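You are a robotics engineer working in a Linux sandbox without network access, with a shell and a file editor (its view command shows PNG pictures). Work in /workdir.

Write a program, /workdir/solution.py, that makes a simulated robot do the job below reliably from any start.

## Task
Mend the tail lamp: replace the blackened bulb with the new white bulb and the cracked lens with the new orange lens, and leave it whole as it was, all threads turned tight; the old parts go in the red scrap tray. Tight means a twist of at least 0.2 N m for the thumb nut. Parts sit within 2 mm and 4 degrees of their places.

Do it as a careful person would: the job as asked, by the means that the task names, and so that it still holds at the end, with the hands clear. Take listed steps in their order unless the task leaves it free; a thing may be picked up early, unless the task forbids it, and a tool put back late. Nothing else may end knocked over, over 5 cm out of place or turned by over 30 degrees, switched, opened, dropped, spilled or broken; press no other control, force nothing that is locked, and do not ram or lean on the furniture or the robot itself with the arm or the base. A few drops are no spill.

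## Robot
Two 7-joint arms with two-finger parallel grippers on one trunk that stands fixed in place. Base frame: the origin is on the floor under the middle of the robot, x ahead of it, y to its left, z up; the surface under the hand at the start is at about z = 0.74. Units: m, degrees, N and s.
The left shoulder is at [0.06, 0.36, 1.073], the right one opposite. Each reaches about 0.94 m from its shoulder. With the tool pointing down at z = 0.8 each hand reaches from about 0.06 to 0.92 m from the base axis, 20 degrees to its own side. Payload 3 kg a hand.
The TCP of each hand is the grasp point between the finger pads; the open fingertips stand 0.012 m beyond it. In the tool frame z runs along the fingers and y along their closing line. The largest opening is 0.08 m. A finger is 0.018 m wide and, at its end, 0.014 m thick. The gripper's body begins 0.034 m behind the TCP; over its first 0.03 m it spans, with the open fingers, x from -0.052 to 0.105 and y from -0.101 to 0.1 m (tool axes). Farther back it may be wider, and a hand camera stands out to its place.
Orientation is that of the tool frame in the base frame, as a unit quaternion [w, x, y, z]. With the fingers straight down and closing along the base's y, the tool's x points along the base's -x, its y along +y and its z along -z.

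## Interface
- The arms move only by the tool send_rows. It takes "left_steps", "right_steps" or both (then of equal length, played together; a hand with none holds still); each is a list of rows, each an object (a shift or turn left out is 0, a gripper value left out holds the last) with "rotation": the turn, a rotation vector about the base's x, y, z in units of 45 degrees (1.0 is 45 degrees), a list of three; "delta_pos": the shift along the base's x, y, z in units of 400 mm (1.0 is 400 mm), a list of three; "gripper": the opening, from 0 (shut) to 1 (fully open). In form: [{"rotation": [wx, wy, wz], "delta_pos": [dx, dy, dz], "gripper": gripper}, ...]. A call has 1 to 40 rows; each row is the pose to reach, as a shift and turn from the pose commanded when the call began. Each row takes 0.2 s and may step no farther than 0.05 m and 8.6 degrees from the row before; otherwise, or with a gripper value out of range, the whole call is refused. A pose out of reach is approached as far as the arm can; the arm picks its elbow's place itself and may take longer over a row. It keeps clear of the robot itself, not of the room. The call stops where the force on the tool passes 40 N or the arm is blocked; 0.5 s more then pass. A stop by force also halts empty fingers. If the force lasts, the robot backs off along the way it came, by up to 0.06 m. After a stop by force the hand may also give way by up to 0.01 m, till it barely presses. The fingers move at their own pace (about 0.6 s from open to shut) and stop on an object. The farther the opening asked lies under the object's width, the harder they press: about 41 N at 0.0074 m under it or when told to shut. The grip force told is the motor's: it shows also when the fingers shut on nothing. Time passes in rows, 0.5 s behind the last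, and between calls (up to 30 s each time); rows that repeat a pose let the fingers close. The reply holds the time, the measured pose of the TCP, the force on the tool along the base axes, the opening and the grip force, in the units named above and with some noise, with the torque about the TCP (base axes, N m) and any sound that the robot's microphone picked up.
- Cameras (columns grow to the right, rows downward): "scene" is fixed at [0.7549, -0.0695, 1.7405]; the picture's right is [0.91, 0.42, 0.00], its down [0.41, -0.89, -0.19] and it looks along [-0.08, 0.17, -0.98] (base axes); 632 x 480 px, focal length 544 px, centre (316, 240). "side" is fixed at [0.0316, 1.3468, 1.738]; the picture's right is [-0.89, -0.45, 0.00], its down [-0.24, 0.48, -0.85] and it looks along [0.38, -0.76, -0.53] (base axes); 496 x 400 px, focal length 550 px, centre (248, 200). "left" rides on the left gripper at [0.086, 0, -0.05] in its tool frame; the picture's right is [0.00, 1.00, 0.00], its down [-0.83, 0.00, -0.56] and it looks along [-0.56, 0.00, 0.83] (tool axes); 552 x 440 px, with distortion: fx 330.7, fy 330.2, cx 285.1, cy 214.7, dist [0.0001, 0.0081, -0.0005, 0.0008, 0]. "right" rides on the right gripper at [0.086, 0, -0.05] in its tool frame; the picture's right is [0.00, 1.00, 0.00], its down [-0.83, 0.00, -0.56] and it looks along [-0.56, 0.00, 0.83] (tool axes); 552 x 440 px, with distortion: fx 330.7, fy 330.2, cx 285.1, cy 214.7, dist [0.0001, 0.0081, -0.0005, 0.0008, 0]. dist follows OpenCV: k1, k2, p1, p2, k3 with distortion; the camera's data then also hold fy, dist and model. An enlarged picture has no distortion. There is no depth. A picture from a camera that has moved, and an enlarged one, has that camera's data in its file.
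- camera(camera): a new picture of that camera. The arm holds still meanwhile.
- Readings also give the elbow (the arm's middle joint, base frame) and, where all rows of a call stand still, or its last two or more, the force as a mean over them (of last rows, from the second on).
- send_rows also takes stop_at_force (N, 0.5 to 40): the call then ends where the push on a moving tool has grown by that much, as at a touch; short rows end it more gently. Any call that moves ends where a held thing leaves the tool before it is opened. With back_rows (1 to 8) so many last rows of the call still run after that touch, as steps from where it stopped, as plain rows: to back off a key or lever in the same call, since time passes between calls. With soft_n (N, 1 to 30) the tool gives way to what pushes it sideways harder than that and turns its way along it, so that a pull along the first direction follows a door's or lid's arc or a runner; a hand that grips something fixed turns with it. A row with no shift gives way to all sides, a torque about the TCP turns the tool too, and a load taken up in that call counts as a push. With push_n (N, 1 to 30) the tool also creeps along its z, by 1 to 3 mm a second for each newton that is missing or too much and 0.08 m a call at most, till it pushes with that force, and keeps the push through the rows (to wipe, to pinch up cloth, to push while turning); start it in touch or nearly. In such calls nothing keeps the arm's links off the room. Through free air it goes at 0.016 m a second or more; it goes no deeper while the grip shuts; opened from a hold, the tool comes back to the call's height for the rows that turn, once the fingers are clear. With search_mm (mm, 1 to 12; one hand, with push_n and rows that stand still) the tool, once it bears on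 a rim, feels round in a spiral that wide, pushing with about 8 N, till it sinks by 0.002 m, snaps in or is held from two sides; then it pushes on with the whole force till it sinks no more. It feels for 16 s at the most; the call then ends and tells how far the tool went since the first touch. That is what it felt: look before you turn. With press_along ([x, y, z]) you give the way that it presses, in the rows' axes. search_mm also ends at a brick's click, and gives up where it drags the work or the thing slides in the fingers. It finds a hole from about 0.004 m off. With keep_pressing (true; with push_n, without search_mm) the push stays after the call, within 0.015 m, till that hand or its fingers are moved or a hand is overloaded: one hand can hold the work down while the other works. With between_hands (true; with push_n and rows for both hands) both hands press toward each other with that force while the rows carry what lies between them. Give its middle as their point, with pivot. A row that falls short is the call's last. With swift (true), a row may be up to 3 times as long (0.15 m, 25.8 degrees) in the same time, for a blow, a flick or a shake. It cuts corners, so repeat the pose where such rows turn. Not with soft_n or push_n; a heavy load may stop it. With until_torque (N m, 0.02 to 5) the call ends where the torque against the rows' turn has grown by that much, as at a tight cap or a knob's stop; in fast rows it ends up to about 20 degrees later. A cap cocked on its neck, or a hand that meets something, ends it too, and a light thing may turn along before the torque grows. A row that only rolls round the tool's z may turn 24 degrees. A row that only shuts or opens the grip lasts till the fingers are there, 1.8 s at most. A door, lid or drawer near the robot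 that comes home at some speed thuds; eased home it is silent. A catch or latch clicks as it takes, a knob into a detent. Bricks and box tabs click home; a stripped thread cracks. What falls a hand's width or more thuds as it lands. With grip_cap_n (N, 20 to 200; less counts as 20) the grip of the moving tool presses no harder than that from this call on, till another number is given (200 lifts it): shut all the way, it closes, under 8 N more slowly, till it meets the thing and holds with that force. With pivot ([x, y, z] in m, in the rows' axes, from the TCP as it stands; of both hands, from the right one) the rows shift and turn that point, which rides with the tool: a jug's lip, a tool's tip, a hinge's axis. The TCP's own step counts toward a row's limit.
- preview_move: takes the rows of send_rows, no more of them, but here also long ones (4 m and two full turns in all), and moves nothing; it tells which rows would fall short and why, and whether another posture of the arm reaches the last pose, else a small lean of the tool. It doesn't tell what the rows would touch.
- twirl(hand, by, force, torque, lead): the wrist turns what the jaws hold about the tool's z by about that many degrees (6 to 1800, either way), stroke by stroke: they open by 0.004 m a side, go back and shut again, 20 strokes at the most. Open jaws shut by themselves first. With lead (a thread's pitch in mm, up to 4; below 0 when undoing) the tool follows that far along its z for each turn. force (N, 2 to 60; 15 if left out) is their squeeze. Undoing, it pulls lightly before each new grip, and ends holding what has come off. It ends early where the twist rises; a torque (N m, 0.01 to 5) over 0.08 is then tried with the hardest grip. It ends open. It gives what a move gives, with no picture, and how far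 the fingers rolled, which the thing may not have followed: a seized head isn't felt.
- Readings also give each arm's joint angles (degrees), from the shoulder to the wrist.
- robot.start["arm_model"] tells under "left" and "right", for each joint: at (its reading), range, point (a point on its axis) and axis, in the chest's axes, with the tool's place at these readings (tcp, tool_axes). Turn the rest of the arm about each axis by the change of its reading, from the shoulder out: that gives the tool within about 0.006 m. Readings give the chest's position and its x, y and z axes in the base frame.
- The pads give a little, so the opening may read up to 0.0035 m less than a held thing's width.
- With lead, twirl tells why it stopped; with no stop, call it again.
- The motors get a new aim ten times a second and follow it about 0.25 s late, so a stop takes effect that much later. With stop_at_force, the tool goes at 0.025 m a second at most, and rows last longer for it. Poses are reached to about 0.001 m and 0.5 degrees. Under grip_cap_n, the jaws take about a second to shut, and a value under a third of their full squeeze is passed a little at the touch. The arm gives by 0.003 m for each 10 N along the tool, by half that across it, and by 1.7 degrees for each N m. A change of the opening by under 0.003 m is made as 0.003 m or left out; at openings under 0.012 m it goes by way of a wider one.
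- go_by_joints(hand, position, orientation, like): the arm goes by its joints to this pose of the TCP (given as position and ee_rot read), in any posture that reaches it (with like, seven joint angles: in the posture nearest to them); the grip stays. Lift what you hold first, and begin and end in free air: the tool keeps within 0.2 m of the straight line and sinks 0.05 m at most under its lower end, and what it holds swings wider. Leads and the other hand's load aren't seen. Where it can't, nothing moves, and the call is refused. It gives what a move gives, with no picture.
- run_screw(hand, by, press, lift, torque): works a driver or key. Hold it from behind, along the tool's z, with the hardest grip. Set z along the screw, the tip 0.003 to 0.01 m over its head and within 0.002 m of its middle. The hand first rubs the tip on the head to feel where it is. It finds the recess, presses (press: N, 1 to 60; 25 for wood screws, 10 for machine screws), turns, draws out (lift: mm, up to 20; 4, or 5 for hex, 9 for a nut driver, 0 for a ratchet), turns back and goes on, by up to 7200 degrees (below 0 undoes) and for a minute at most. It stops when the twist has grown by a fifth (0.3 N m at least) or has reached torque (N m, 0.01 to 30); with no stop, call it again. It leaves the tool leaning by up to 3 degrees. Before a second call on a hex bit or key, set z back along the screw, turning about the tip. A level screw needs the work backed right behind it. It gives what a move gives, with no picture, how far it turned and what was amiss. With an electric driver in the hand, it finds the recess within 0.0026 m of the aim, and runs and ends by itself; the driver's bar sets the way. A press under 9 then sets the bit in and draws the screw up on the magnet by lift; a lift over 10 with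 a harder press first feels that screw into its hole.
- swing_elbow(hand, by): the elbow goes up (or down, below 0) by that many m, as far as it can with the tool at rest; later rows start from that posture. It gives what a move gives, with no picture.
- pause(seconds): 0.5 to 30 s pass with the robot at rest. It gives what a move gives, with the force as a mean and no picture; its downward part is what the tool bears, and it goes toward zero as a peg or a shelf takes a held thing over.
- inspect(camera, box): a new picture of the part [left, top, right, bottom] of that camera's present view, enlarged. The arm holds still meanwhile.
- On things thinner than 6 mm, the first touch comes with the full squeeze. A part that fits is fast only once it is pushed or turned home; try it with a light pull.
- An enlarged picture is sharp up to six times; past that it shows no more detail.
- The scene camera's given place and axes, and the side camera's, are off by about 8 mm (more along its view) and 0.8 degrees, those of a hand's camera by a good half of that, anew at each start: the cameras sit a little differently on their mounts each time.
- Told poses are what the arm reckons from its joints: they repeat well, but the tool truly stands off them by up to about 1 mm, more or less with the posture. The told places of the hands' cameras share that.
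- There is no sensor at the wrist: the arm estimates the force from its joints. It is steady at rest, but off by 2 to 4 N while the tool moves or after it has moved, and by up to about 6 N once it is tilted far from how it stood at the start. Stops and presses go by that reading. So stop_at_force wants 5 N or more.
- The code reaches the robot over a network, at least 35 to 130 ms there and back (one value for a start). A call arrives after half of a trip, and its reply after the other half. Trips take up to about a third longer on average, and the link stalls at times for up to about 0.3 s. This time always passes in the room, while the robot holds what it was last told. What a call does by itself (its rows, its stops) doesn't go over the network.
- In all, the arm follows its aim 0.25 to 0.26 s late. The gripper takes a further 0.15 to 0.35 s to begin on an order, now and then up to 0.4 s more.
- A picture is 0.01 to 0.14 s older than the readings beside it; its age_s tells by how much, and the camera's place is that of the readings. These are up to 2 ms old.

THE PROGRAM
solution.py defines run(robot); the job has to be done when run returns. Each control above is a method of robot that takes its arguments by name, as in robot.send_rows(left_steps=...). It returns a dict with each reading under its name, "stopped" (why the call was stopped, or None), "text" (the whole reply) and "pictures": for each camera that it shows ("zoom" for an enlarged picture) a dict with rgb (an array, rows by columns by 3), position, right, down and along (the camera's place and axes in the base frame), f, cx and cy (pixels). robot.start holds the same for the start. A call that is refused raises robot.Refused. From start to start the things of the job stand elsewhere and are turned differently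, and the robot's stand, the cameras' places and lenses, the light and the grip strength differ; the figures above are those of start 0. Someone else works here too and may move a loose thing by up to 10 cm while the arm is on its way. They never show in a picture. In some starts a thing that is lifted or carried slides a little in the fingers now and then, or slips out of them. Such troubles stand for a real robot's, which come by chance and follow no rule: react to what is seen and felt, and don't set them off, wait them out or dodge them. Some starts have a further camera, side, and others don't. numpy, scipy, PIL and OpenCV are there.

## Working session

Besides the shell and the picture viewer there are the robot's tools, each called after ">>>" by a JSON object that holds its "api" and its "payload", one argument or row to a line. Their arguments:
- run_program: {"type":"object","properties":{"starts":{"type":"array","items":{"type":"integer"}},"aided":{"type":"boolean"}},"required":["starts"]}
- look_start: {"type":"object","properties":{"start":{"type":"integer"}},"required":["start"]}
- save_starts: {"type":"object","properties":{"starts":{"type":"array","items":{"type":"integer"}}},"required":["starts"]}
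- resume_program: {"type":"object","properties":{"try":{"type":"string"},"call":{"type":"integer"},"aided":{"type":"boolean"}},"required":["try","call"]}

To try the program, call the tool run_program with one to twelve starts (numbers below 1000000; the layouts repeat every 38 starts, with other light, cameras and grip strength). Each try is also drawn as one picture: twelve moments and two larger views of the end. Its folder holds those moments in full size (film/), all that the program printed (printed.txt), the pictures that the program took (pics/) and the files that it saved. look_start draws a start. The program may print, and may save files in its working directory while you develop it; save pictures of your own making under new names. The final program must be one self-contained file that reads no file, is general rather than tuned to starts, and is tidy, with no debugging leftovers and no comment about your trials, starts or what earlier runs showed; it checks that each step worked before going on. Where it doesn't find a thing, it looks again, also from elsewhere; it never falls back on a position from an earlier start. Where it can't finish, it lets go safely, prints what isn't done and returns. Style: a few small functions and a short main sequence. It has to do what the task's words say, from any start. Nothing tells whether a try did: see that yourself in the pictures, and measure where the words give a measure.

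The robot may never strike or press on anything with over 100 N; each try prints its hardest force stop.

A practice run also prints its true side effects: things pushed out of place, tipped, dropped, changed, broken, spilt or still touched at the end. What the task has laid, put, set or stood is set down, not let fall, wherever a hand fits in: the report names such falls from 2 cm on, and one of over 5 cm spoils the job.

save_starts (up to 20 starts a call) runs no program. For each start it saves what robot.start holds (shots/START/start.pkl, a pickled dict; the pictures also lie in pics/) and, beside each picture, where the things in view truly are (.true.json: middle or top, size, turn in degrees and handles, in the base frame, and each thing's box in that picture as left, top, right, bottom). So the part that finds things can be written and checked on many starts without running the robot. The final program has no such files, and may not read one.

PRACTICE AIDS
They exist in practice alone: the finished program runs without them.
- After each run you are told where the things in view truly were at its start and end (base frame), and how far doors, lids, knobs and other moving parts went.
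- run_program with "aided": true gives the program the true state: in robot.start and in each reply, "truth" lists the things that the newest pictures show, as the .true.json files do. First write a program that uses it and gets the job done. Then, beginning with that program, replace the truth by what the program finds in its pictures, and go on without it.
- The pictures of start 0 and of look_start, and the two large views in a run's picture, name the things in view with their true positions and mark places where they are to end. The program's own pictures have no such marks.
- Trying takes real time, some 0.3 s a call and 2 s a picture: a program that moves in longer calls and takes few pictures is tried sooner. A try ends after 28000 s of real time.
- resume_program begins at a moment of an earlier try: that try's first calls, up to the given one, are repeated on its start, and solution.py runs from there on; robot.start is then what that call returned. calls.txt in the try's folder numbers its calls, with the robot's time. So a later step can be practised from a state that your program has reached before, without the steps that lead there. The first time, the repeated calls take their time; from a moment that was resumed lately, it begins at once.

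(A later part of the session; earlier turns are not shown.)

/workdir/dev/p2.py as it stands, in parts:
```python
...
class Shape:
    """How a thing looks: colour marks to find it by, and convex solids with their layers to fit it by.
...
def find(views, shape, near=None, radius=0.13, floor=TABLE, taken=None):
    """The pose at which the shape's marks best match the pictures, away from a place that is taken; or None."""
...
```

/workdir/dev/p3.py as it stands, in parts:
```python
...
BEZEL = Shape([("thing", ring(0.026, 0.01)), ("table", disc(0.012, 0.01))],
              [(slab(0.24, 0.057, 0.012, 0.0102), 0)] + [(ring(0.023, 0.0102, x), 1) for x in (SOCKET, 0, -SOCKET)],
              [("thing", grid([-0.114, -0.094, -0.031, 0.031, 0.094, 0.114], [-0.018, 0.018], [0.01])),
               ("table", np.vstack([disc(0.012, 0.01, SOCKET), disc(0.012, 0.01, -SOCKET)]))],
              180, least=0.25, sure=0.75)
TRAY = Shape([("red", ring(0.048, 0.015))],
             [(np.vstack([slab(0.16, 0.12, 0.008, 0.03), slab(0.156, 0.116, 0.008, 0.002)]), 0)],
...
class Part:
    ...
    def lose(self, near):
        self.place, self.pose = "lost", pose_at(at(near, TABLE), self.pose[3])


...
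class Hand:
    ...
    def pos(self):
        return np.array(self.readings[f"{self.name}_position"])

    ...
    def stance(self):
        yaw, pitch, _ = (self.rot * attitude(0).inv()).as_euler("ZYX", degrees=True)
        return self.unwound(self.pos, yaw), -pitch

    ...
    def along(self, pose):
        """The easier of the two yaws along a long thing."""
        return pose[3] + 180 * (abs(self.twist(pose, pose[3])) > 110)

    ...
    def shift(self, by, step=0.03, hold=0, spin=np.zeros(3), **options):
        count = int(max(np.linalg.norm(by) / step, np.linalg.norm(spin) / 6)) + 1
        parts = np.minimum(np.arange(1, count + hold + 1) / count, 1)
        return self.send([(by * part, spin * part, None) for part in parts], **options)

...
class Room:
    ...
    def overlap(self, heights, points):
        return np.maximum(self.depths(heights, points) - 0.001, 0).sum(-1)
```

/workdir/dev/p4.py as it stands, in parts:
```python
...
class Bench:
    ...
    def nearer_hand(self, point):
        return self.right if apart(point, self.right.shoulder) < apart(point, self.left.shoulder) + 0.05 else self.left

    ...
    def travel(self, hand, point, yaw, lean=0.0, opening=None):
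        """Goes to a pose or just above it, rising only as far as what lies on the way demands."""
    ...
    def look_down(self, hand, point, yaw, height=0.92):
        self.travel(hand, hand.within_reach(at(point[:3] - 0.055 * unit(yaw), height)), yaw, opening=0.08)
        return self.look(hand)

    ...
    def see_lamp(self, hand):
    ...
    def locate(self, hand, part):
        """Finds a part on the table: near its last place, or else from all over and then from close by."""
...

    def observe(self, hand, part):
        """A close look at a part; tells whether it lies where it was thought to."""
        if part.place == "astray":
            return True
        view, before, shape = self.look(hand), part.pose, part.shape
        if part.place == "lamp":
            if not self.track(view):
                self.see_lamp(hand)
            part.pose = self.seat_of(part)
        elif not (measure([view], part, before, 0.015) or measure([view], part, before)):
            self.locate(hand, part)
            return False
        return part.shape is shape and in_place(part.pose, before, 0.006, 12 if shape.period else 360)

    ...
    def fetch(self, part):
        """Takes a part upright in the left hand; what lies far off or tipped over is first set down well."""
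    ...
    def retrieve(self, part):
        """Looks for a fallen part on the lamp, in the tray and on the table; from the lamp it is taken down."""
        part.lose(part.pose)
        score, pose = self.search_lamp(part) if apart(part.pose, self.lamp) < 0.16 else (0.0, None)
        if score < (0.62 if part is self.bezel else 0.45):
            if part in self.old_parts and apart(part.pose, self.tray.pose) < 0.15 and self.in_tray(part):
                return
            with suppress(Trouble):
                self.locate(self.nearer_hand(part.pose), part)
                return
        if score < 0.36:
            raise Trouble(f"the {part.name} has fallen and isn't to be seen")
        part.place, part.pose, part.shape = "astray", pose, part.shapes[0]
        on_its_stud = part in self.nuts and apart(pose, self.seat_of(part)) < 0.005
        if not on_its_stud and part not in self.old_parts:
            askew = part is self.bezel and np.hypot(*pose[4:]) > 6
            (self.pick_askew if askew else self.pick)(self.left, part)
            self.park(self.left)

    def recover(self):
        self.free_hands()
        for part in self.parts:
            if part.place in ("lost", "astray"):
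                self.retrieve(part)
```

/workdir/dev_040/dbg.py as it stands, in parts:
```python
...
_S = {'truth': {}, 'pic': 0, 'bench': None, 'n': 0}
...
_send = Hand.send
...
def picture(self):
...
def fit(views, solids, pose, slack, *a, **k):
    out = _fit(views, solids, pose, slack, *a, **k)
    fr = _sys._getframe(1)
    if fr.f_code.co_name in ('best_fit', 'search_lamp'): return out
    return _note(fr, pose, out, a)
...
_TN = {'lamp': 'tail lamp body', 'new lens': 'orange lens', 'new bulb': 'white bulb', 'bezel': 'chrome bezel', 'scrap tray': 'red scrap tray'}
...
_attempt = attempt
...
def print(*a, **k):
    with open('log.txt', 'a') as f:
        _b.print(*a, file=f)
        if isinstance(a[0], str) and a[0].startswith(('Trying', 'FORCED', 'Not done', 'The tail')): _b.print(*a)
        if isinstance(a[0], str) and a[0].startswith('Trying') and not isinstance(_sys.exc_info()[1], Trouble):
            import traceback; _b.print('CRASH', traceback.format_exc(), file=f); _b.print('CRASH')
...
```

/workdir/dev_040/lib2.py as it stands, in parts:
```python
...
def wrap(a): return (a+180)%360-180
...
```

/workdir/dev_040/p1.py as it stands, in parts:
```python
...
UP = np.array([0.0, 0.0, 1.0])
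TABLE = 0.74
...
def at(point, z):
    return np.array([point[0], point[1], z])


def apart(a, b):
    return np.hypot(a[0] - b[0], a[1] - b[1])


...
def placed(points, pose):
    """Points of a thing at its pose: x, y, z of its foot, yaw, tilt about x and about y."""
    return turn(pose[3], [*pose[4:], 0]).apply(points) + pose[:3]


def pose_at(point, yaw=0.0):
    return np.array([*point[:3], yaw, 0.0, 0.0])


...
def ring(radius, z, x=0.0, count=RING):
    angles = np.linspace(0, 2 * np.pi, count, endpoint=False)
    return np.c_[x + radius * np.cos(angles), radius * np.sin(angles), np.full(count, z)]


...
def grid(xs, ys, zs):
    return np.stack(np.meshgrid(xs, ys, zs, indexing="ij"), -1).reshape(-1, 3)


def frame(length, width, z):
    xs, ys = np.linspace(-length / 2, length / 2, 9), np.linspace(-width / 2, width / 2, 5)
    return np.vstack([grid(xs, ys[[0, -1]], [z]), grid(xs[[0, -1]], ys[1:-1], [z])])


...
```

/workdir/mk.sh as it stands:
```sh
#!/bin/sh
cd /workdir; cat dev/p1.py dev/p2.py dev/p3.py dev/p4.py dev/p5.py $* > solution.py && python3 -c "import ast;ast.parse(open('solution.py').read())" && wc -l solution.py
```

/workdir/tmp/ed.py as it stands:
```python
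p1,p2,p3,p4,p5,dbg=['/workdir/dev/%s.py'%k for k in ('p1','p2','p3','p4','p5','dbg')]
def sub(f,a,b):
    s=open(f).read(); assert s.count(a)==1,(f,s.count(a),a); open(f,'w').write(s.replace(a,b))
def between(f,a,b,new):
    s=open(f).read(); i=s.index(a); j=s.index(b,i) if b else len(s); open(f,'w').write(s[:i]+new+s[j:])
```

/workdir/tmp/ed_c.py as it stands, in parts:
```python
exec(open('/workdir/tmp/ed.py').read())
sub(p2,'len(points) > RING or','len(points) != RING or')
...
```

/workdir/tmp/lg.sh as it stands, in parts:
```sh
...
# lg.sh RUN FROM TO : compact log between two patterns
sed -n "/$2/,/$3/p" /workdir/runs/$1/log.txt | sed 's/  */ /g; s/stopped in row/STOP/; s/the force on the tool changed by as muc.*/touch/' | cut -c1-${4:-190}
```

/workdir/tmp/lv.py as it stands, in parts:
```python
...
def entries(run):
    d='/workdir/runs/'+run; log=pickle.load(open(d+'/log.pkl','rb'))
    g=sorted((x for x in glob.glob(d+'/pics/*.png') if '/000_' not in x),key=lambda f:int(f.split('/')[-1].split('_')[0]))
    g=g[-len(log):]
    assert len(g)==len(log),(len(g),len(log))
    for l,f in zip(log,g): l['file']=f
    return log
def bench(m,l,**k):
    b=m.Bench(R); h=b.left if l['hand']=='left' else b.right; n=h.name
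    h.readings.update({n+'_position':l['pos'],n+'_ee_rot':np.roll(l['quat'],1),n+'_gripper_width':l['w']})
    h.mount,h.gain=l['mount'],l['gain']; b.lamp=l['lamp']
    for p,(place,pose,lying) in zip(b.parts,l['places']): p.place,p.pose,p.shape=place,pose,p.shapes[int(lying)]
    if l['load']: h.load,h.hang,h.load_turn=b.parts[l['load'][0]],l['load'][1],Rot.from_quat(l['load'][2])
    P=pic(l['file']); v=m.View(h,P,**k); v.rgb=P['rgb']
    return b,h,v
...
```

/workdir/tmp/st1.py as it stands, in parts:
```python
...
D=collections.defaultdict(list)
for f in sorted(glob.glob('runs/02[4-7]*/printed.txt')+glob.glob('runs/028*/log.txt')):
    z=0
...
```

View /workdir/tmp/v2.png

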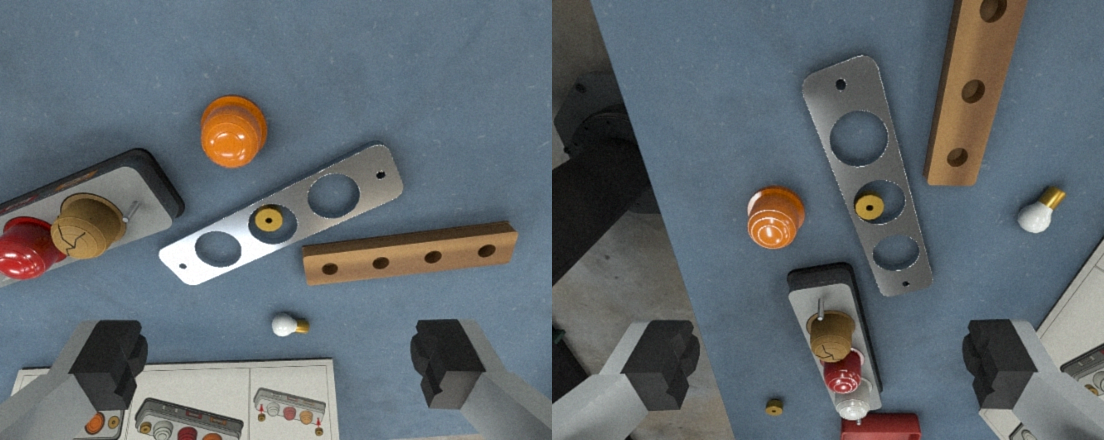

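```bash
cd /workdir; for d in runs/0[2-4]*_start*; do if ! grep -q FORCED $d/printed.txt 2>/dev/null; then grep -H "slipped" $d/printed.txt 2>/dev/null | sed 's#runs/##; s#/printed.txt##' ; fi; done | cut -c1-120; ls -d runs/0[2-4]*_start* | sed 's/_start.*//' | uniq -c | awk '$1>3' | tr '\n' ' '; cat dev/x3.py; cat res.sh
```

```text
024_start36:recovering: the bezel slipped out of the fingers
024_start8:screw_on: the thumb nut slipped out of the fingers
027_start12:Trying to put the bezel back: the bezel slipped out of the fingers
027_start7:Trying to take off the bezel: the bezel slipped out of the fingers
028_start14:Trying to screw a thumb nut tight: the thumb nut slipped out of the fingers
034_start23:Trying to fit the new lens: the new lens slipped out of the fingers
034_start25:Trying to screw a thumb nut tight: the thumb nut slipped out of the fingers
036_start25:Trying to screw a thumb nut tight: the thumb nut slipped out of the fingers
040_start23:Trying to undo a thumb nut: the thumb nut slipped out of the fingers
042_start101:Trying to fit the new lens: the new lens slipped out of the fingers
042_start101:Trying to screw a thumb nut tight: the thumb nut slipped out of the fingers
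042_start212:Trying to scrap the cracked lens: the cracked lens slipped out of the fingers
043_start1145:Trying to undo a thumb nut: the thumb nut slipped out of the fingers
043_start1145:Trying to put the bezel back: the bezel slipped out of the fingers
043_start212:Trying to undo a thumb nut: the thumb nut slipped out of the fingers
044_start1548:Trying to scrap the cracked lens: the cracked lens slipped out of the fingers
044_start1550:Trying to undo a thumb nut: the thumb nut slipped out of the fingers
047_start2306:Trying to undo a thumb nut: the thumb nut slipped out of the fingers
047_start2312:Trying to take off the bezel: the bezel slipped out of the fingers
047_start2314:Trying to take off the bezel: the bezel slipped out of the fingers
      8 runs/024      12 runs/027      12 runs/028      12 runs/034      12 runs/040      12 runs/042      12 runs/043      12 runs/044      12 runs/047 
_DROP = {(0.53, 0.29, 1.02): 0.018, (0.46, 0.31, 0.99): 0.018, (0.56, 0.35, 1.01): 0.04, (0.55, 0.3, 1.01): 0.04, (0.4695, 0.399, 1.0519): -1, (0.4527, 0.3201, 1.043): -1}
_send2 = Hand.send
def send2(self, rows, **o):
    r = _send2(self, rows, **o); b = _S['bench']
    if 'drop' not in _S:
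        _S['drop'] = next((v for k, v in _DROP.items() if np.linalg.norm(np.array(k) - self.robot.start['left_position']) < 0.01), None); _S['dropped'] = set()
    if _S['drop'] and self.load is not None and (self.load, _S['step']) not in _S['dropped'] and _S['step'] > 2:
        p, seat = self.pos + self.rot.apply(self.hang), b.seat_of(self.load)
        low = (self.pos + self.rot.apply(np.vstack(self.load_solids(1.0))))[:, 2].min() - TABLE
        if (0.015 < low < 0.034 and apart(p, seat) > 0.05) if _S['drop'] < 0 else apart(p, seat) < 0.006 and p[2] - seat[2] > min(_S['drop'], 0.025 if _S['step'] > 8 or 'nut' in self.load.name else 1):
            _S['dropped'].add((self.load, _S['step'])); print('FORCED DROP', self.load.name, round(p[2] - seat[2], 3))
            _send2(self, [(np.zeros(3), np.zeros(3), self.opening + 0.005)] * 3); self.shift(0.03 * UP)
            lost, self.load = self.load, None; lost.lose(self.pos); raise Trouble('dropped on purpose')
    return r
Hand.send = send2
_sl = Bench.search_lamp
def search_lamp(self, part):
    r = _sl(self, part); tn = _TN.get(part.name, part.name); t = _S['truth'].get(tn) or min(_S['truth']['nuts'], key=lambda t: apart(t['centre'], part.pose))
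    print('SEARCHED', part.name, r, 'seat', self.seat_of(part)[:3], 'true', t['centre'], t['yaw'], t['tilt']); return r
Bench.search_lamp = search_lamp
#!/bin/sh
# res.sh RUN STEP [LAST] [DROP]
cd /workdir; f=$(ls runs/$1/state_$(printf %02d $2)_*.pkl | tail -1); n=$(basename $f .pkl | cut -d_ -f3)
python3 -c "
print('_S[\"resume\"] =',repr(open('$f','rb').read())); print('_S[\"resume_call\"] =',$n); print('_S[\"last\"] =',${3:-99}); print('_S[\"drop\"] =',${4:-None}); print('_S[\"dropped\"] = set()')" > tmp/res.py
./mk.sh dev/dbg.py dev/x3.py tmp/res.py; echo "resume $1 at call $n"
```

```bash
cd /workdir; rm -rf dev_047; cp -r dev dev_047; python3 - <<'EOF'
exec(open('/workdir/tmp/ed.py').read())
sub(p3, '''TRAY = Shape(''', '''FALLEN_BEZEL = Shape([BEZEL.round_marks[0], ("table", ring(0.045, 0.01))], BEZEL.solids,
                     [BEZEL.turning_marks[0], ("table", frame(0.27, 0.085, 0.01))], 180, least=0.12)
TRAY = Shape(''')
sub(p4, '''    def observe(self, hand, part):''', '''    def search_askew(self, part):
        """Looks from two sides for the bezel where it lies on other things; returns the best match and its pose."""
        hand, slack, best = self.left, [0.01, 0.01, 0.01, 6, 8, 8], (0.0, None)
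        views = [self.look_down(hand, part.pose, hand.along(self.lamp) + angle, 0.97) for angle in (-50, 50)]
        for view in views:
            for height in (0.005, 0.025):
                if (pose := find([view], FALLEN_BEZEL, part.pose, 0.1, TABLE + height)) is not None:
                    for seen in ([view], views):
                        pose, _, matched = fit(seen, BEZEL.solids, pose, slack, reaches=(24, 16, 12, 8, 5, 3, 2, 2))
                    best = max(best, (matched, pose), key=lambda result: result[0])
        return best

    def observe(self, hand, part):''')
sub(p4, '''                self.locate(self.nearer_hand(part.pose), part)
                return
        if score < 0.36:''', '''                self.locate(self.nearer_hand(part.pose), part)
                return
            if part is self.bezel:
                score, pose = max((score, pose), self.search_askew(part), key=lambda result: result[0])
        if score < 0.36:''')
EOF
cat > dev/x4.py <<'EOF'

def scrap(bench, part):
    rng = np.random.default_rng(int(abs(bench.lamp[0]) * 1e6) % 9973)
    hand, bezel = bench.left, bench.bezel
    home = bezel.pose.copy()
    for cycle in range(_S.get('cycles', 5)):
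        def carry(bench):
            bench.see_lamp(hand); bench.fetch(bezel)
        if not _attempt(bench, 'fetch the bezel', carry): break
        heights = bench.heights(); lampless = bench.heights('lamp')
        start, yaw0, yaw1 = hand.pos, hand.stance[0], hand.along(bench.lamp)
        fr = np.linspace(0.05, 0.8, 16)
        poses = [pose_at(at(start + f * (bench.lamp[:3] - start), TABLE), yaw0 + f * wrap(yaw1 - yaw0)) for f in fr]
        foot = grid(np.linspace(-0.11, 0.11, 23), np.linspace(-0.02, 0.02, 5), [0.0])
        over = np.array([bench.room.overlap(heights, placed(foot, p)) > 0 for p in poses])
        other = np.array([bench.room.overlap(lampless, placed(foot, p)) > 0 for p in poses])
        w = 0.01 + over + 2 * other
        k = rng.choice(len(fr), p=w / w.sum())
        bench.travel(hand, at(poses[k], TABLE + 0.08), poses[k][3])
        _send(hand, [(np.zeros(3), np.zeros(3), 0.078)] * 4); hand.load = None; bezel.lose(hand.pos); z = hand.pos[2]
        hand.shift(0.05 * UP); hand.shift(0.05 * UP); hand.picture()
        t = _S['truth'].get('chrome bezel')
        print('FORCED DROP over %.2f other %.2f at f %.2f z %.3f from lamp %.3f ->' % (over.mean(), other.mean(), fr[k], z, apart(poses[k], bench.lamp)), t['centre'], t['yaw'], t['tilt'], '#%d' % _S['n'])
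        def back(bench):
            bench.recover()
        if not _attempt(bench, 'recover the bezel', back): break
    _S['last'] = 0
for _name in ('search_lamp', 'search_askew'):
    def _wrap(f, _name=_name):
        def g(self, part):
            r = f(self, part); tn = _TN.get(part.name, part.name); t = _S['truth'].get(tn) or min(_S['truth']['nuts'], key=lambda t: apart(t['centre'], part.pose))
            print('SEARCHED', _name, part.name, round(r[0], 2), r[1], 'true', t['centre'], t['yaw'], t['tilt'], '#%d' % _S['n']); return r
        return g
    setattr(Bench, _name, _wrap(getattr(Bench, _name)))
EOF
sed -i "s/if fr.f_code.co_name in ('best_fit', 'search_lamp')/if fr.f_code.co_name in ('best_fit', 'search_lamp', 'search_askew')/" dev/dbg.py
./mk.sh dev/dbg.py dev/x4.py
```

```text
1663 solution.py
```

>>> {"api": "run_program", "payload": {
  "starts": [2312,2284,2287,2306,2313,2314,2317,2281],
  "aided": true
}}

```text
start 2312: the program ran to its end; ended at 1040 s after 547 calls; force stops 0; side effects: none; picture: runs/048_start2312/film.png
truly, at the start (base frame, m): tail lamp body middle [0.605, 0.054, 0.766], turned -77.0 degrees; orange lens middle [0.54, 0.247, 0.76], turned 13.0 degrees; red lens middle [0.605, 0.054, 0.782], turned -77.0 degrees; white lens middle [0.619, -0.006, 0.782], turned -77.0 degrees; chrome bezel middle [0.605, 0.054, 0.773], turned -77.0 degrees; white bulb middle [0.78, 0.258, 0.751], turned 3.0 degrees; thumb nut middle [0.581, 0.157, 0.786], turned -77.0 degrees; thumb nut middle [0.629, -0.049, 0.786], turned -77.0 degrees; cracked lens middle [0.591, 0.114, 0.782], turned -77.0 degrees; red scrap tray inside top [0.67, -0.205, 0.744], turned -90.0 degrees; red scrap tray middle [0.67,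 -0.205, 0.755], turned -90.0 degrees; drilled block middle [0.69, 0.385, 0.749], turned -90.0 degrees
truly, at the end (base frame, m): tail lamp body middle [0.606, 0.053, 0.766], turned -77.0 degrees; orange lens middle [0.539, 0.247, 0.76], turned 14.0 degrees; red lens middle [0.606, 0.053, 0.782], turned -77.0 degrees; white lens middle [0.62, -0.007, 0.782], turned -77.0 degrees; chrome bezel middle [0.599, 0.357, 0.753], turned -77.0 degrees; white bulb middle [0.78, 0.258, 0.751], turned 3.0 degrees; thumb nut middle [0.631, 0.251, 0.748], turned -113.0 degrees; thumb nut middle [0.511, -0.096, 0.747], turned 2.0 degrees; cracked lens middle [0.592, 0.114, 0.782], turned -77.0 degrees; red scrap tray inside top [0.67, -0.205, 0.744], turned -90.0 degrees; drilled block middle [0.69, 0.385, 0.749], turned -90.0 degrees
FORCED DROP over 0.88 other 0.88 at f 0.40 z 0.825 from lamp 0.218 -> [0.592, 0.27, 0.761] -77.0 8 #130
Trying to recover the bezel: the hand met something on its way to the bezel
Trying to recover the bezel: the bezel has fallen and isn't to be seen
Trying to recover the bezel: the bezel slipped out of the fingers
Trying to fetch the bezel: the bezel isn't to be seen
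Trying to fetch the bezel: the bezel isn't to be seen
Trying to fetch the bezel: the bezel isn't to be seen
Trying to fetch the bezel: the bezel isn't to be seen
Trying to fetch the bezel: the bezel isn't to be seen
Trying to fetch the bezel: the bezel isn't to be seen
Trying to fetch the bezel: the bezel isn't to be seen
Not done: loosen the blackened bulb; scrap the blackened bulb; fit the new bulb; fit the new lens; put the bezel back; screw a thumb nut tight; screw a thumb nut tight; put the lamp back

start 2284: the program ran to its end; ended at 983 s after 506 calls; force stops 0; side effects: none; picture: runs/048_start2284/film.png
truly, at the start (base frame, m): tail lamp body middle [0.531, 0.089, 0.766], turned -81.0 degrees; orange lens middle [0.677, 0.112, 0.76], turned -179.0 degrees; red lens middle [0.531, 0.089, 0.782], turned -81.0 degrees; white lens middle [0.54, 0.027, 0.782], turned -81.0 degrees; chrome bezel middle [0.531, 0.089, 0.773], turned -81.0 degrees; white bulb middle [0.705, 0.293, 0.751], turned 113.0 degrees; thumb nut middle [0.515, 0.193, 0.786], turned -81.0 degrees; thumb nut middle [0.547, -0.016, 0.786], turned -81.0 degrees; cracked lens middle [0.521, 0.15, 0.782], turned -81.0 degrees; red scrap tray inside top [0.67, -0.155, 0.744], turned -90.0 degrees; red scrap tray middle [0.67, -0.155, 0.755], turned -90.0 degrees; drilled block middle [0.69, 0.435, 0.749], turned -90.0 degrees
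truly, at the end (base frame, m): tail lamp body middle [0.528, 0.09, 0.766], turned -79.0 degrees; orange lens middle [0.846, 0.192, 0.76], turned 139.0 degrees; red lens middle [0.527, 0.09, 0.782], turned -68.0 degrees; white lens middle [0.538, 0.029, 0.782], turned -80.0 degrees; chrome bezel middle [0.575, 0.148, 0.759], turned -79.0 degrees; white bulb middle [0.705, 0.293, 0.751], turned 113.0 degrees; thumb nut middle [0.515, 0.294, 0.747], turned -54.0 degrees; thumb nut middle [0.525, -0.155, 0.747], turned -34.0 degrees; cracked lens middle [0.515, 0.151, 0.782], turned -83.0 degrees; red scrap tray inside top [0.67, -0.155, 0.744], turned -90.0 degrees; drilled block middle [0.69, 0.435, 0.749], turned -90.0 degrees
FORCED DROP over 0.69 other 0.50 at f 0.40 z 0.825 from lamp 0.171 -> [0.579, 0.261, 0.745] -84.0 0 #124
FORCED DROP over 0.69 other 0.31 at f 0.50 z 0.835 from lamp 0.108 -> [0.634, 0.215, 0.745] -56.0 0 #152
FORCED DROP over 0.75 other 0.56 at f 0.60 z 0.832 from lamp 0.104 -> [0.589, 0.197, 0.745] -86.0 0 #187
FORCED DROP over 0.75 other 0.25 at f 0.40 z 0.839 from lamp 0.111 -> [0.581, 0.192, 0.748] -83.0 6 #220
FORCED DROP over 0.75 other 0.31 at f 0.60 z 0.835 from lamp 0.065 -> [0.575, 0.148, 0.759] -79.0 31 #255
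Trying to recover the bezel: the hand met something on its way to the bezel
Trying to recover the bezel: the hand met something on its way to the bezel
Trying to recover the bezel: the hand met something on its way to the bezel
Trying to recover the bezel: the hand met something on its way to the bezel
Trying to recover the bezel: the hand met something on its way to the bezel
Trying to recover the bezel: the bezel has fallen and isn't to be seen
Trying to recover the bezel: the hand met something on its way to the bezel
Not done: loosen the blackened bulb; scrap the blackened bulb; fit the new bulb; fit the new lens; put the bezel back; screw a thumb nut tight; screw a thumb nut tight; put the lamp back

start 2287: the program ran to its end; ended at 908 s after 458 calls; force stops 0; side effects: none; picture: runs/048_start2287/film.png
truly, at the start (base frame, m): tail lamp body middle [0.541, 0.177, 0.766], turned -153.0 degrees; orange lens middle [0.456, 0.345, 0.76], turned -86.0 degrees; red lens middle [0.541, 0.177, 0.782], turned -153.0 degrees; white lens middle [0.486, 0.149, 0.782], turned -153.0 degrees; chrome bezel middle [0.541, 0.177, 0.773], turned -153.0 degrees; white bulb middle [0.495, 0.448, 0.751], turned -111.0 degrees; thumb nut middle [0.635, 0.226, 0.786], turned -153.0 degrees; thumb nut middle [0.446, 0.128, 0.786], turned -153.0 degrees; cracked lens middle [0.596, 0.206, 0.782], turned -153.0 degrees; red scrap tray inside top [0.62, -0.155, 0.744], turned -90.0 degrees; red scrap tray middle [0.62, -0.155, 0.755], turned -90.0 degrees; drilled block middle [0.64, 0.435, 0.749], turned -90.0 degrees; tail lamp leaflet middle [0.872, 0.197, 0.873], turned -104.0 degrees
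truly, at the end (base frame, m): tail lamp body middle [0.522, 0.159, 0.766], turned -113.0 degrees; orange lens middle [0.456, 0.345, 0.76], turned -86.0 degrees; red lens middle [0.521, 0.16, 0.782], turned -115.0 degrees; white lens middle [0.497, 0.102, 0.782], turned -114.0 degrees; chrome bezel middle [0.574, 0.134, 0.759], turned -113.0 degrees; white bulb middle [0.495, 0.448, 0.751], turned -111.0 degrees; thumb nut middle [0.556, 0.371, 0.747], turned -105.0 degrees; thumb nut middle [0.481, -0.109, 0.747], turned -117.0 degrees; cracked lens middle [0.545, 0.217, 0.782], turned -111.0 degrees; red scrap tray inside top [0.62, -0.155, 0.744], turned -90.0 degrees; drilled block middle [0.638, 0.44, 0.749], turned -90.0 degrees
FORCED DROP over 0.69 other 0.25 at f 0.35 z 0.839 from lamp 0.133 -> [0.643, 0.236, 0.745] -118.0 0 #140
FORCED DROP over 0.81 other 0.31 at f 0.45 z 0.836 from lamp 0.108 -> [0.697, 0.203, 0.745] -82.0 0 #172
FORCED DROP over 0.62 other 0.00 at f 0.65 z 0.836 from lamp 0.054 -> [0.574, 0.134, 0.759] -113.0 31 #205
Trying to recover the bezel: the hand met something on its way to the bezel
Trying to recover the bezel: the hand met something on its way to the bezel
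Trying to recover the bezel: the hand met something on its way to the bezel
Trying to recover the bezel: the hand met something on its way to the bezel
Trying to recover the bezel: the hand met something on its way to the bezel
Trying to recover the bezel: the hand met something on its way to the bezel
Trying to recover the bezel: the hand met something on its way to the bezel
Not done: loosen the blackened bulb; scrap the blackened bulb; fit the new bulb; fit the new lens; put the bezel back; screw a thumb nut tight; screw a thumb nut tight; put the lamp back

start 2306: the program ran to its end; ended at 922 s after 479 calls; force stops 0; side effects: none; picture: runs/048_start2306/film.png
truly, at the start (base frame, m): tail lamp body middle [0.675, -0.071, 0.766], turned -109.0 degrees; orange lens middle [0.6, 0.294, 0.76], turned -90.0 degrees; red lens middle [0.675, -0.071, 0.782], turned -109.0 degrees; white lens middle [0.655, -0.13, 0.782], turned -109.0 degrees; chrome bezel middle [0.675, -0.071, 0.773], turned -109.0 degrees; white bulb middle [0.499, 0.053, 0.751], turned 67.0 degrees; thumb nut middle [0.71, 0.029, 0.786], turned -109.0 degrees; thumb nut middle [0.64, -0.172, 0.786], turned -109.0 degrees; cracked lens middle [0.695, -0.013, 0.782], turned -109.0 degrees; red scrap tray inside top [0.67, -0.305, 0.744], turned -90.0 degrees; red scrap tray middle [0.67, -0.305, 0.755], turned -90.0 degrees; drilled block middle [0.69, 0.285, 0.749], turned -90.0 degrees; tail lamp leaflet middle [0.965, -0.025, 0.873], turned -99.0 degrees
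truly, at the end (base frame, m): tail lamp body middle [0.662, -0.057, 0.766], turned -113.0 degrees; orange lens middle [0.6, 0.294, 0.76], turned -90.0 degrees; red lens middle [0.663, -0.057, 0.782], turned -114.0 degrees; white lens middle [0.637, -0.114, 0.782], turned -108.0 degrees; chrome bezel middle [0.604, 0.059, 0.753], turned -101.0 degrees; white bulb middle [0.499, 0.053, 0.751], turned 67.0 degrees; thumb nut middle [0.651, 0.145, 0.749], turned -69.0 degrees; thumb nut middle [0.526, -0.05, 0.747], turned -11.0 degrees; cracked lens middle [0.687, -0.001, 0.782], turned -113.0 degrees; red scrap tray inside top [0.67, -0.305, 0.744], turned -90.0 degrees; red scrap tray middle [0.67, -0.305, 0.755], turned -90.0 degrees; drilled block middle [0.69, 0.285, 0.749], turned -90.0 degrees
FORCED DROP over 0.69 other 0.25 at f 0.60 z 0.833 from lamp 0.091 -> [0.591, 0.043, 0.748] -92.0 3 #146
FORCED DROP over 0.69 other 0.44 at f 0.35 z 0.825 from lamp 0.131 -> [0.604, 0.059, 0.753] -101.0 17 #182
Trying to recover the bezel: the hand met something on its way to the bezel
Trying to recover the bezel: the hand met something on its way to the bezel
Trying to recover the bezel: the hand met something on its way to the bezel
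Trying to recover the bezel: the hand met something on its way to the bezel
Trying to recover the bezel: the hand met something on its way to the bezel
Trying to recover the bezel: the hand met something on its way to the bezel
Trying to recover the bezel: the hand met something on its way to the bezel
Not done: loosen the blackened bulb; scrap the blackened bulb; fit the new bulb; fit the new lens; put the bezel back; screw a thumb nut tight; screw a thumb nut tight; put the lamp back

start 2313: the program ran to its end; ended at 735 s after 363 calls; force stops 0; side effects: none; picture: runs/048_start2313/film.png
truly, at the start (base frame, m): tail lamp body middle [0.738, 0.133, 0.766], turned -105.0 degrees; orange lens middle [0.605, 0.497, 0.76], turned 123.0 degrees; red lens middle [0.738, 0.133, 0.782], turned -105.0 degrees; white lens middle [0.722, 0.073, 0.782], turned -105.0 degrees; chrome bezel middle [0.738, 0.133, 0.773], turned -105.0 degrees; white bulb middle [0.605, 0.336, 0.751], turned -138.0 degrees; thumb nut middle [0.766, 0.235, 0.786], turned -105.0 degrees; thumb nut middle [0.711, 0.03, 0.786], turned -105.0 degrees; cracked lens middle [0.755, 0.192, 0.782], turned -105.0 degrees; red scrap tray inside top [0.72, -0.105, 0.744], turned -90.0 degrees; red scrap tray middle [0.72, -0.105, 0.755], turned -90.0 degrees; drilled block middle [0.74, 0.485, 0.749], turned -90.0 degrees
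truly, at the end (base frame, m): tail lamp body middle [0.587, 0.1, 0.766], turned -105.0 degrees; orange lens middle [0.605, 0.497, 0.76], turned 123.0 degrees; red lens middle [0.586, 0.1, 0.782], turned -105.0 degrees; white lens middle [0.571, 0.04, 0.782], turned -105.0 degrees; chrome bezel middle [0.663, 0.149, 0.748], turned 75.0 degrees; white bulb middle [0.532, 0.383, 0.751], turned 82.0 degrees; thumb nut middle [0.69, 0.309, 0.747], turned -108.0 degrees; thumb nut middle [0.57, -0.14, 0.747], turned -135.0 degrees; cracked lens middle [0.602, 0.161, 0.782], turned -99.0 degrees; red scrap tray inside top [0.72, -0.105, 0.744], turned -90.0 degrees
FORCED DROP over 0.88 other 0.81 at f 0.75 z 0.829 from lamp 0.127 -> [0.632, 0.608, 0.745] -155.0 0 #144
FORCED DROP over 1.00 other 0.69 at f 0.40 z 0.827 from lamp 0.160 -> [0.576, 0.27, 0.745] -137.0 180 #179
FORCED DROP over 1.00 other 0.81 at f 0.45 z 0.825 from lamp 0.156 -> [0.577, 0.264, 0.748] -126.0 174 #210
Trying to recover the bezel: the hand met something on its way to the bezel
FORCED DROP over 0.69 other 0.19 at f 0.60 z 0.834 from lamp 0.085 -> [0.663, 0.149, 0.748] 75.0 174 #323
Trying to fetch the bezel: the left hand finds no room or doesn't reach
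Trying to fetch the bezel: the left hand finds no room or doesn't reach
Trying to fetch the bezel: the left hand finds no room or doesn't reach
Trying to fetch the bezel: the left hand finds no room or doesn't reach
Trying to fetch the bezel: the left hand finds no room or doesn't reach
Trying to fetch the bezel: the left hand finds no room or doesn't reach
Trying to fetch the bezel: the left hand finds no room or doesn't reach
Not done: loosen the blackened bulb; scrap the blackened bulb; fit the new bulb; fit the new lens; put the bezel back; screw a thumb nut tight; screw a thumb nut tight; put the lamp back

start 2314: the program ran to its end; ended at 933 s after 474 calls; force stops 0; side effects: none; picture: runs/048_start2314/film.png
truly, at the start (base frame, m): tail lamp body middle [0.573, 0.174, 0.766], turned -23.0 degrees; orange lens middle [0.477, 0.408, 0.76], turned 125.0 degrees; red lens middle [0.574, 0.174, 0.782], turned -23.0 degrees; white lens middle [0.63, 0.15, 0.782], turned -23.0 degrees; chrome bezel middle [0.574, 0.174, 0.773], turned -23.0 degrees; white bulb middle [0.536, 0.348, 0.751], turned -135.0 degrees; thumb nut middle [0.476, 0.216, 0.786], turned -23.0 degrees; thumb nut middle [0.671, 0.132, 0.786], turned -23.0 degrees; cracked lens middle [0.517, 0.198, 0.782], turned -23.0 degrees; red scrap tray inside top [0.62, -0.155, 0.744], turned -90.0 degrees; drilled block middle [0.596, 0.414, 0.749], turned -91.0 degrees; red scrap tray middle [0.62, -0.155, 0.755], turned -90.0 degrees
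truly, at the end (base frame, m): tail lamp body middle [0.573, 0.161, 0.766], turned -66.0 degrees; orange lens middle [0.477, 0.408, 0.76], turned 125.0 degrees; red lens middle [0.573, 0.161, 0.782], turned -65.0 degrees; white lens middle [0.598, 0.105, 0.782], turned -64.0 degrees; chrome bezel middle [0.631, 0.22, 0.755], turned -64.0 degrees; white bulb middle [0.536, 0.348, 0.751], turned -135.0 degrees; thumb nut middle [0.466, 0.34, 0.747], turned -66.0 degrees; thumb nut middle [0.466, -0.036, 0.747], turned -57.0 degrees; cracked lens middle [0.547, 0.218, 0.782], turned -65.0 degrees; red scrap tray inside top [0.62, -0.155, 0.744], turned -90.0 degrees; drilled block middle [0.596, 0.414, 0.749], turned -91.0 degrees
FORCED DROP over 0.62 other 0.56 at f 0.65 z 0.834 from lamp 0.070 -> [0.626, 0.221, 0.755] -64.0 5 #144
Trying to recover the bezel: the hand met something on its way to the bezel
Trying to recover the bezel: the hand met something on its way to the bezel
Trying to recover the bezel: the hand met something on its way to the bezel
Trying to recover the bezel: the hand met something on its way to the bezel
Trying to recover the bezel: the hand met something on its way to the bezel
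Trying to recover the bezel: the hand met something on its way to the bezel
Trying to recover the bezel: the hand met something on its way to the bezel
Not done: loosen the blackened bulb; scrap the blackened bulb; fit the new bulb; fit the new lens; put the bezel back; screw a thumb nut tight; screw a thumb nut tight; put the lamp back

start 2317: the program ran to its end; ended at 995 s after 503 calls; force stops 0; side effects: none; picture: runs/048_start2317/film.png
truly, at the start (base frame, m): tail lamp body middle [0.67, 0.042, 0.766], turned -76.0 degrees; orange lens middle [0.651, 0.3, 0.76], turned 168.0 degrees; red lens middle [0.67, 0.042, 0.782], turned -76.0 degrees; white lens middle [0.685, -0.018, 0.782], turned -76.0 degrees; chrome bezel middle [0.67, 0.042, 0.773], turned -76.0 degrees; white bulb middle [0.713, 0.419, 0.751], turned 71.0 degrees; thumb nut middle [0.643, 0.145, 0.786], turned -76.0 degrees; thumb nut middle [0.696, -0.06, 0.786], turned -76.0 degrees; cracked lens middle [0.654, 0.102, 0.782], turned -76.0 degrees; red scrap tray inside top [0.854, 0.092, 0.744], turned -164.0 degrees; drilled block middle [0.84, 0.335, 0.749], turned -90.0 degrees
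truly, at the end (base frame, m): tail lamp body middle [0.67, 0.044, 0.766], turned -76.0 degrees; orange lens middle [0.645, 0.32, 0.76], turned 176.0 degrees; red lens middle [0.671, 0.044, 0.782], turned -75.0 degrees; white lens middle [0.686, -0.016, 0.782], turned -76.0 degrees; chrome bezel middle [0.691, 0.284, 0.753], turned 47.0 degrees; white bulb middle [0.713, 0.419, 0.751], turned 71.0 degrees; thumb nut middle [0.686, 0.235, 0.749], turned -10.0 degrees; thumb nut middle [0.75, 0.295, 0.747], turned -31.0 degrees; cracked lens middle [0.656, 0.104, 0.782], turned -76.0 degrees; red scrap tray inside top [0.854, 0.092, 0.744], turned -164.0 degrees
FORCED DROP over 0.94 other 0.88 at f 0.50 z 0.820 from lamp 0.233 -> [0.7, 0.275, 0.755] -37.0 12 #145
Trying to recover the bezel: the hand met something on its way to the bezel
Trying to fetch the bezel: the left hand finds no room or doesn't reach
FORCED DROP over 0.94 other 0.94 at f 0.50 z 0.820 from lamp 0.233 -> [0.691, 0.284, 0.753] 47.0 17 #258
Trying to recover the bezel: the hand met something on its way to the bezel
Trying to recover the bezel: the hand met something on its way to the bezel
Trying to recover the bezel: the hand met something on its way to the bezel
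Trying to recover the bezel: the hand met something on its way to the bezel
Trying to recover the bezel: the hand met something on its way to the bezel
Trying to recover the bezel: the bezel has fallen and isn't to be seen
Trying to recover the bezel: the bezel has fallen and isn't to be seen
Not done: loosen the blackened bulb; scrap the blackened bulb; fit the new bulb; fit the new lens; put the bezel back; screw a thumb nut tight; screw a thumb nut tight; put the lamp back

start 2281: the program ran to its end; ended at 734 s after 335 calls; force stops 0; side effects: none; picture: runs/048_start2281/film.png
truly, at the start (base frame, m): tail lamp body middle [0.643, 0.118, 0.766], turned -106.0 degrees; orange lens middle [0.529, 0.319, 0.76], turned 11.0 degrees; red lens middle [0.643, 0.118, 0.782], turned -106.0 degrees; white lens middle [0.626, 0.058, 0.782], turned -106.0 degrees; chrome bezel middle [0.643, 0.118, 0.773], turned -106.0 degrees; white bulb middle [0.632, 0.356, 0.751], turned -73.0 degrees; thumb nut middle [0.672, 0.22, 0.786], turned -106.0 degrees; thumb nut middle [0.614, 0.016, 0.786], turned -106.0 degrees; cracked lens middle [0.66, 0.177, 0.782], turned -106.0 degrees; red scrap tray inside top [0.67, -0.155, 0.744], turned -90.0 degrees; red scrap tray middle [0.67, -0.155, 0.755], turned -90.0 degrees; drilled block middle [0.69, 0.435, 0.749], turned -90.0 degrees
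truly, at the end (base frame, m): tail lamp body middle [0.62, 0.088, 0.766], turned -106.0 degrees; orange lens middle [0.527, 0.32, 0.76], turned 11.0 degrees; red lens middle [0.62, 0.087, 0.782], turned -105.0 degrees; white lens middle [0.603, 0.028, 0.782], turned -106.0 degrees; chrome bezel middle [0.538, 0.118, 0.745], turned -105.0 degrees; white bulb middle [0.655, 0.404, 0.751], turned -114.0 degrees; thumb nut middle [0.675, 0.281, 0.747], turned -110.0 degrees; thumb nut middle [0.509, -0.125, 0.747], turned -149.0 degrees; cracked lens middle [0.636, 0.148, 0.782], turned -104.0 degrees; red scrap tray inside top [0.67, -0.155, 0.744], turned -90.0 degrees; drilled block middle [0.7, 0.435, 0.749], turned -86.0 degrees
Trying to undo a thumb nut: the thumb nut slipped out of the fingers
FORCED DROP over 0.88 other 0.81 at f 0.45 z 0.821 from lamp 0.231 -> [0.611, 0.31, 0.745] -106.0 0 #171
FORCED DROP over 1.00 other 0.81 at f 0.70 z 0.832 from lamp 0.067 -> [0.549, 0.171, 0.745] -102.0 180 #202
Trying to fetch the bezel: the left hand finds no room or doesn't reach
FORCED DROP over 1.00 other 0.44 at f 0.65 z 0.834 from lamp 0.068 -> [0.546, 0.17, 0.745] -102.0 0 #245
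Trying to fetch the bezel: the left hand finds no room or doesn't reach
FORCED DROP over 0.38 other 0.00 at f 0.75 z 0.833 from lamp 0.038 -> [0.538, 0.117, 0.745] -106.0 180 #290
FORCED DROP over 0.38 other 0.00 at f 0.80 z 0.834 from lamp 0.031 -> [0.538, 0.118, 0.745] -105.0 0 #322
Not done: loosen the blackened bulb; scrap the blackened bulb; fit the new bulb; fit the new lens; put the bezel back; screw a thumb nut tight; screw a thumb nut tight; put the lamp back
```

```bash
cd /workdir; for s in 2312 2284 2287 2306 2313 2314 2317; do echo == $s; grep "SEARCHED" runs/048_start$s/log.txt | sed 's/  */ /g; s/SEARCHED search_//; s/ bezel//' | awk '{k=$1; if (k=="askew" && n++<3) print; else if (k=="lamp" && $2>0.3 && m++<3) print}' | cut -c1-150; done
```

```text
== 2312
askew 0.99 [ 0.5925 0.2685 0.7554 102.7512 -7.5376 -1.4244] true [0.592, 0.27, 0.761] -77.0 8 #159
askew 0.23 [ 0.6881 0.3248 0.7478 91.4335 1.1412 17.3694] true [0.592, 0.27, 0.761] -77.0 8 #194
askew 0.61 [ 0.5791 0.3282 0.7469 102.7331 -7.6589 -1.5509] true [0.592, 0.27, 0.761] -77.0 8 #222
== 2284
lamp 0.32 [ 0.5525 0.1618 0.7859 278.531 2.9247 9.8316] true [0.589, 0.197, 0.745] -86.0 0 #193
lamp 0.34 [ 0.5529 0.1561 0.7882 278.6735 -0.639 13.185 ] true [0.581, 0.192, 0.748] -83.0 6 #226
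lamp 0.4 [ 0.5254 0.1427 0.768 280.6007 -0.2544 0.3623] true [0.575, 0.148, 0.759] -79.0 31 #261
askew 0.99 [ 0.5729 0.1481 0.7531 100.6737 -5.7191 30.5687] true [0.575, 0.148, 0.759] -79.0 31 #284
askew 0.99 [ 0.5726 0.148 0.7532 100.4869 -5.6403 30.2994] true [0.575, 0.148, 0.759] -79.0 31 #320
askew 0.98 [ 0.5726 0.1485 0.7543 100.6675 -5.5487 30.5379] true [0.575, 0.148, 0.759] -79.0 31 #354
== 2287
lamp 0.39 [ 0.5298 0.1594 0.768 -472.8927 0.7807 1.02 ] true [0.574, 0.134, 0.759] -113.0 31 #211
askew 0.77 [ 0.5708 0.1332 0.7496 67.3581 7.9228 18.521 ] true [0.574, 0.134, 0.759] -113.0 31 #233
lamp 0.34 [ 0.5331 0.162 0.769 -473.5286 1.2441 0.8803] true [0.574, 0.134, 0.759] -113.0 30 #246
askew 0.95 [ 0.5715 0.1336 0.7536 67.3585 11.8167 28.1981] true [0.574, 0.134, 0.759] -113.0 30 #269
lamp 0.32 [ 0.532 0.1553 0.768 -472.8339 3.4485 2.7367] true [0.574, 0.134, 0.759] -113.0 30 #282
askew 0.94 [ 0.5713 0.1335 0.7539 67.0046 11.2903 28.1253] true [0.574, 0.134, 0.759] -113.0 30 #305
== 2306
askew 0.99 [ 0.6069 0.0599 0.7478 79.4754 -2.8721 -16.6473] true [0.604, 0.059, 0.753] -101.0 17 #215
askew 0.99 [ 0.607 0.0596 0.7473 79.5001 -2.897 -16.4094] true [0.604, 0.059, 0.753] -101.0 17 #262
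askew 0.99 [ 0.6072 0.0601 0.7475 79.4534 -2.9276 -16.5989] true [0.604, 0.059, 0.753] -101.0 17 #305
== 2313
askew 0.98 [ 0.5772 0.2631 0.742 54.1301 -3.4301 -4.5739] true [0.577, 0.264, 0.748] -126.0 174 #255
askew 1.0 [ 0.5771 0.2637 0.7425 54.2366 -3.5384 -4.7024] true [0.577, 0.264, 0.748] -126.0 174 #293
lamp 0.35 [ 0.6217 0.1255 0.7859 -104.9754 1.5676 5.522 ] true [0.663, 0.149, 0.748] 75.0 174 #329
== 2314
lamp 0.34 [ 0.6109 0.1858 0.7885 -425.1847 -0.8935 5.9145] true [0.626, 0.221, 0.755] -64.0 5 #150
askew 0.45 [ 0.5701 0.1654 0.759 116.5485 -6.2937 6.5755] true [0.626, 0.221, 0.755] -64.0 5 #185
lamp 0.49 [ 0.5759 0.167 0.768 -425.9658 -1.5958 6.2152] true [0.628, 0.22, 0.755] -63.0 5 #198
askew 1.0 [ 0.6279 0.2227 0.75 116.5825 5.1131 -0.0835] true [0.628, 0.22, 0.755] -63.0 5 #232
lamp 0.33 [ 0.6153 0.1874 0.7872 -425.1075 0.7775 2.8039] true [0.628, 0.22, 0.755] -63.0 5 #244
askew 0.46 [ 0.5699 0.1649 0.7574 116.3789 -7.2263 8.1215] true [0.628, 0.22, 0.755] -63.0 5 #282
== 2317
askew 0.91 [ 0.6992 0.2753 0.7501 143.3685 -8.3834 8.5072] true [0.7, 0.275, 0.755] -37.0 12 #170
askew 0.59 [ 0.6498 0.3123 0.7514 143.3205 -8.4611 8.4807] true [0.7, 0.275, 0.755] -37.0 12 #206
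askew 0.98 [ 0.6926 0.2837 0.748 47.4055 -11.5805 -12.4816] true [0.691, 0.284, 0.753] 47.0 17 #286
```

```bash
cd /workdir; python3 - <<'EOF'
import sys,re; sys.path.insert(0,'tmp')
from lv import *
from PIL import Image
picks=[]
for s in (2312,2284,2287,2306,2313,2314,2317):
    txt=open('runs/048_start%d/log.txt'%s).read()
    ns=[int(x) for x in re.findall(r'SEARCHED search_askew.*#(\d+)',txt)]
    L=entries('048_start%d'%s)
    for n in (ns[:1]+ns[-1:] if s in(2312,2317) else ns[:1]):
        l=[l for l in L if l['n']<=n][-1]; picks.append((s,n,l['file']))
print([(a,b) for a,b,c in picks])
W=Image.new('RGB',(3*440,3*350))
for k,(s,n,f) in enumerate(picks[:9]): W.paste(Image.open(f).resize((440,350)),(440*(k%3),350*(k//3)))
W.save('tmp/v2.png')
EOF
```

```text
[(2312, 159), (2312, 262), (2284, 284), (2287, 233), (2306, 215), (2313, 255), (2314, 185), (2317, 170), (2317, 499)]
```

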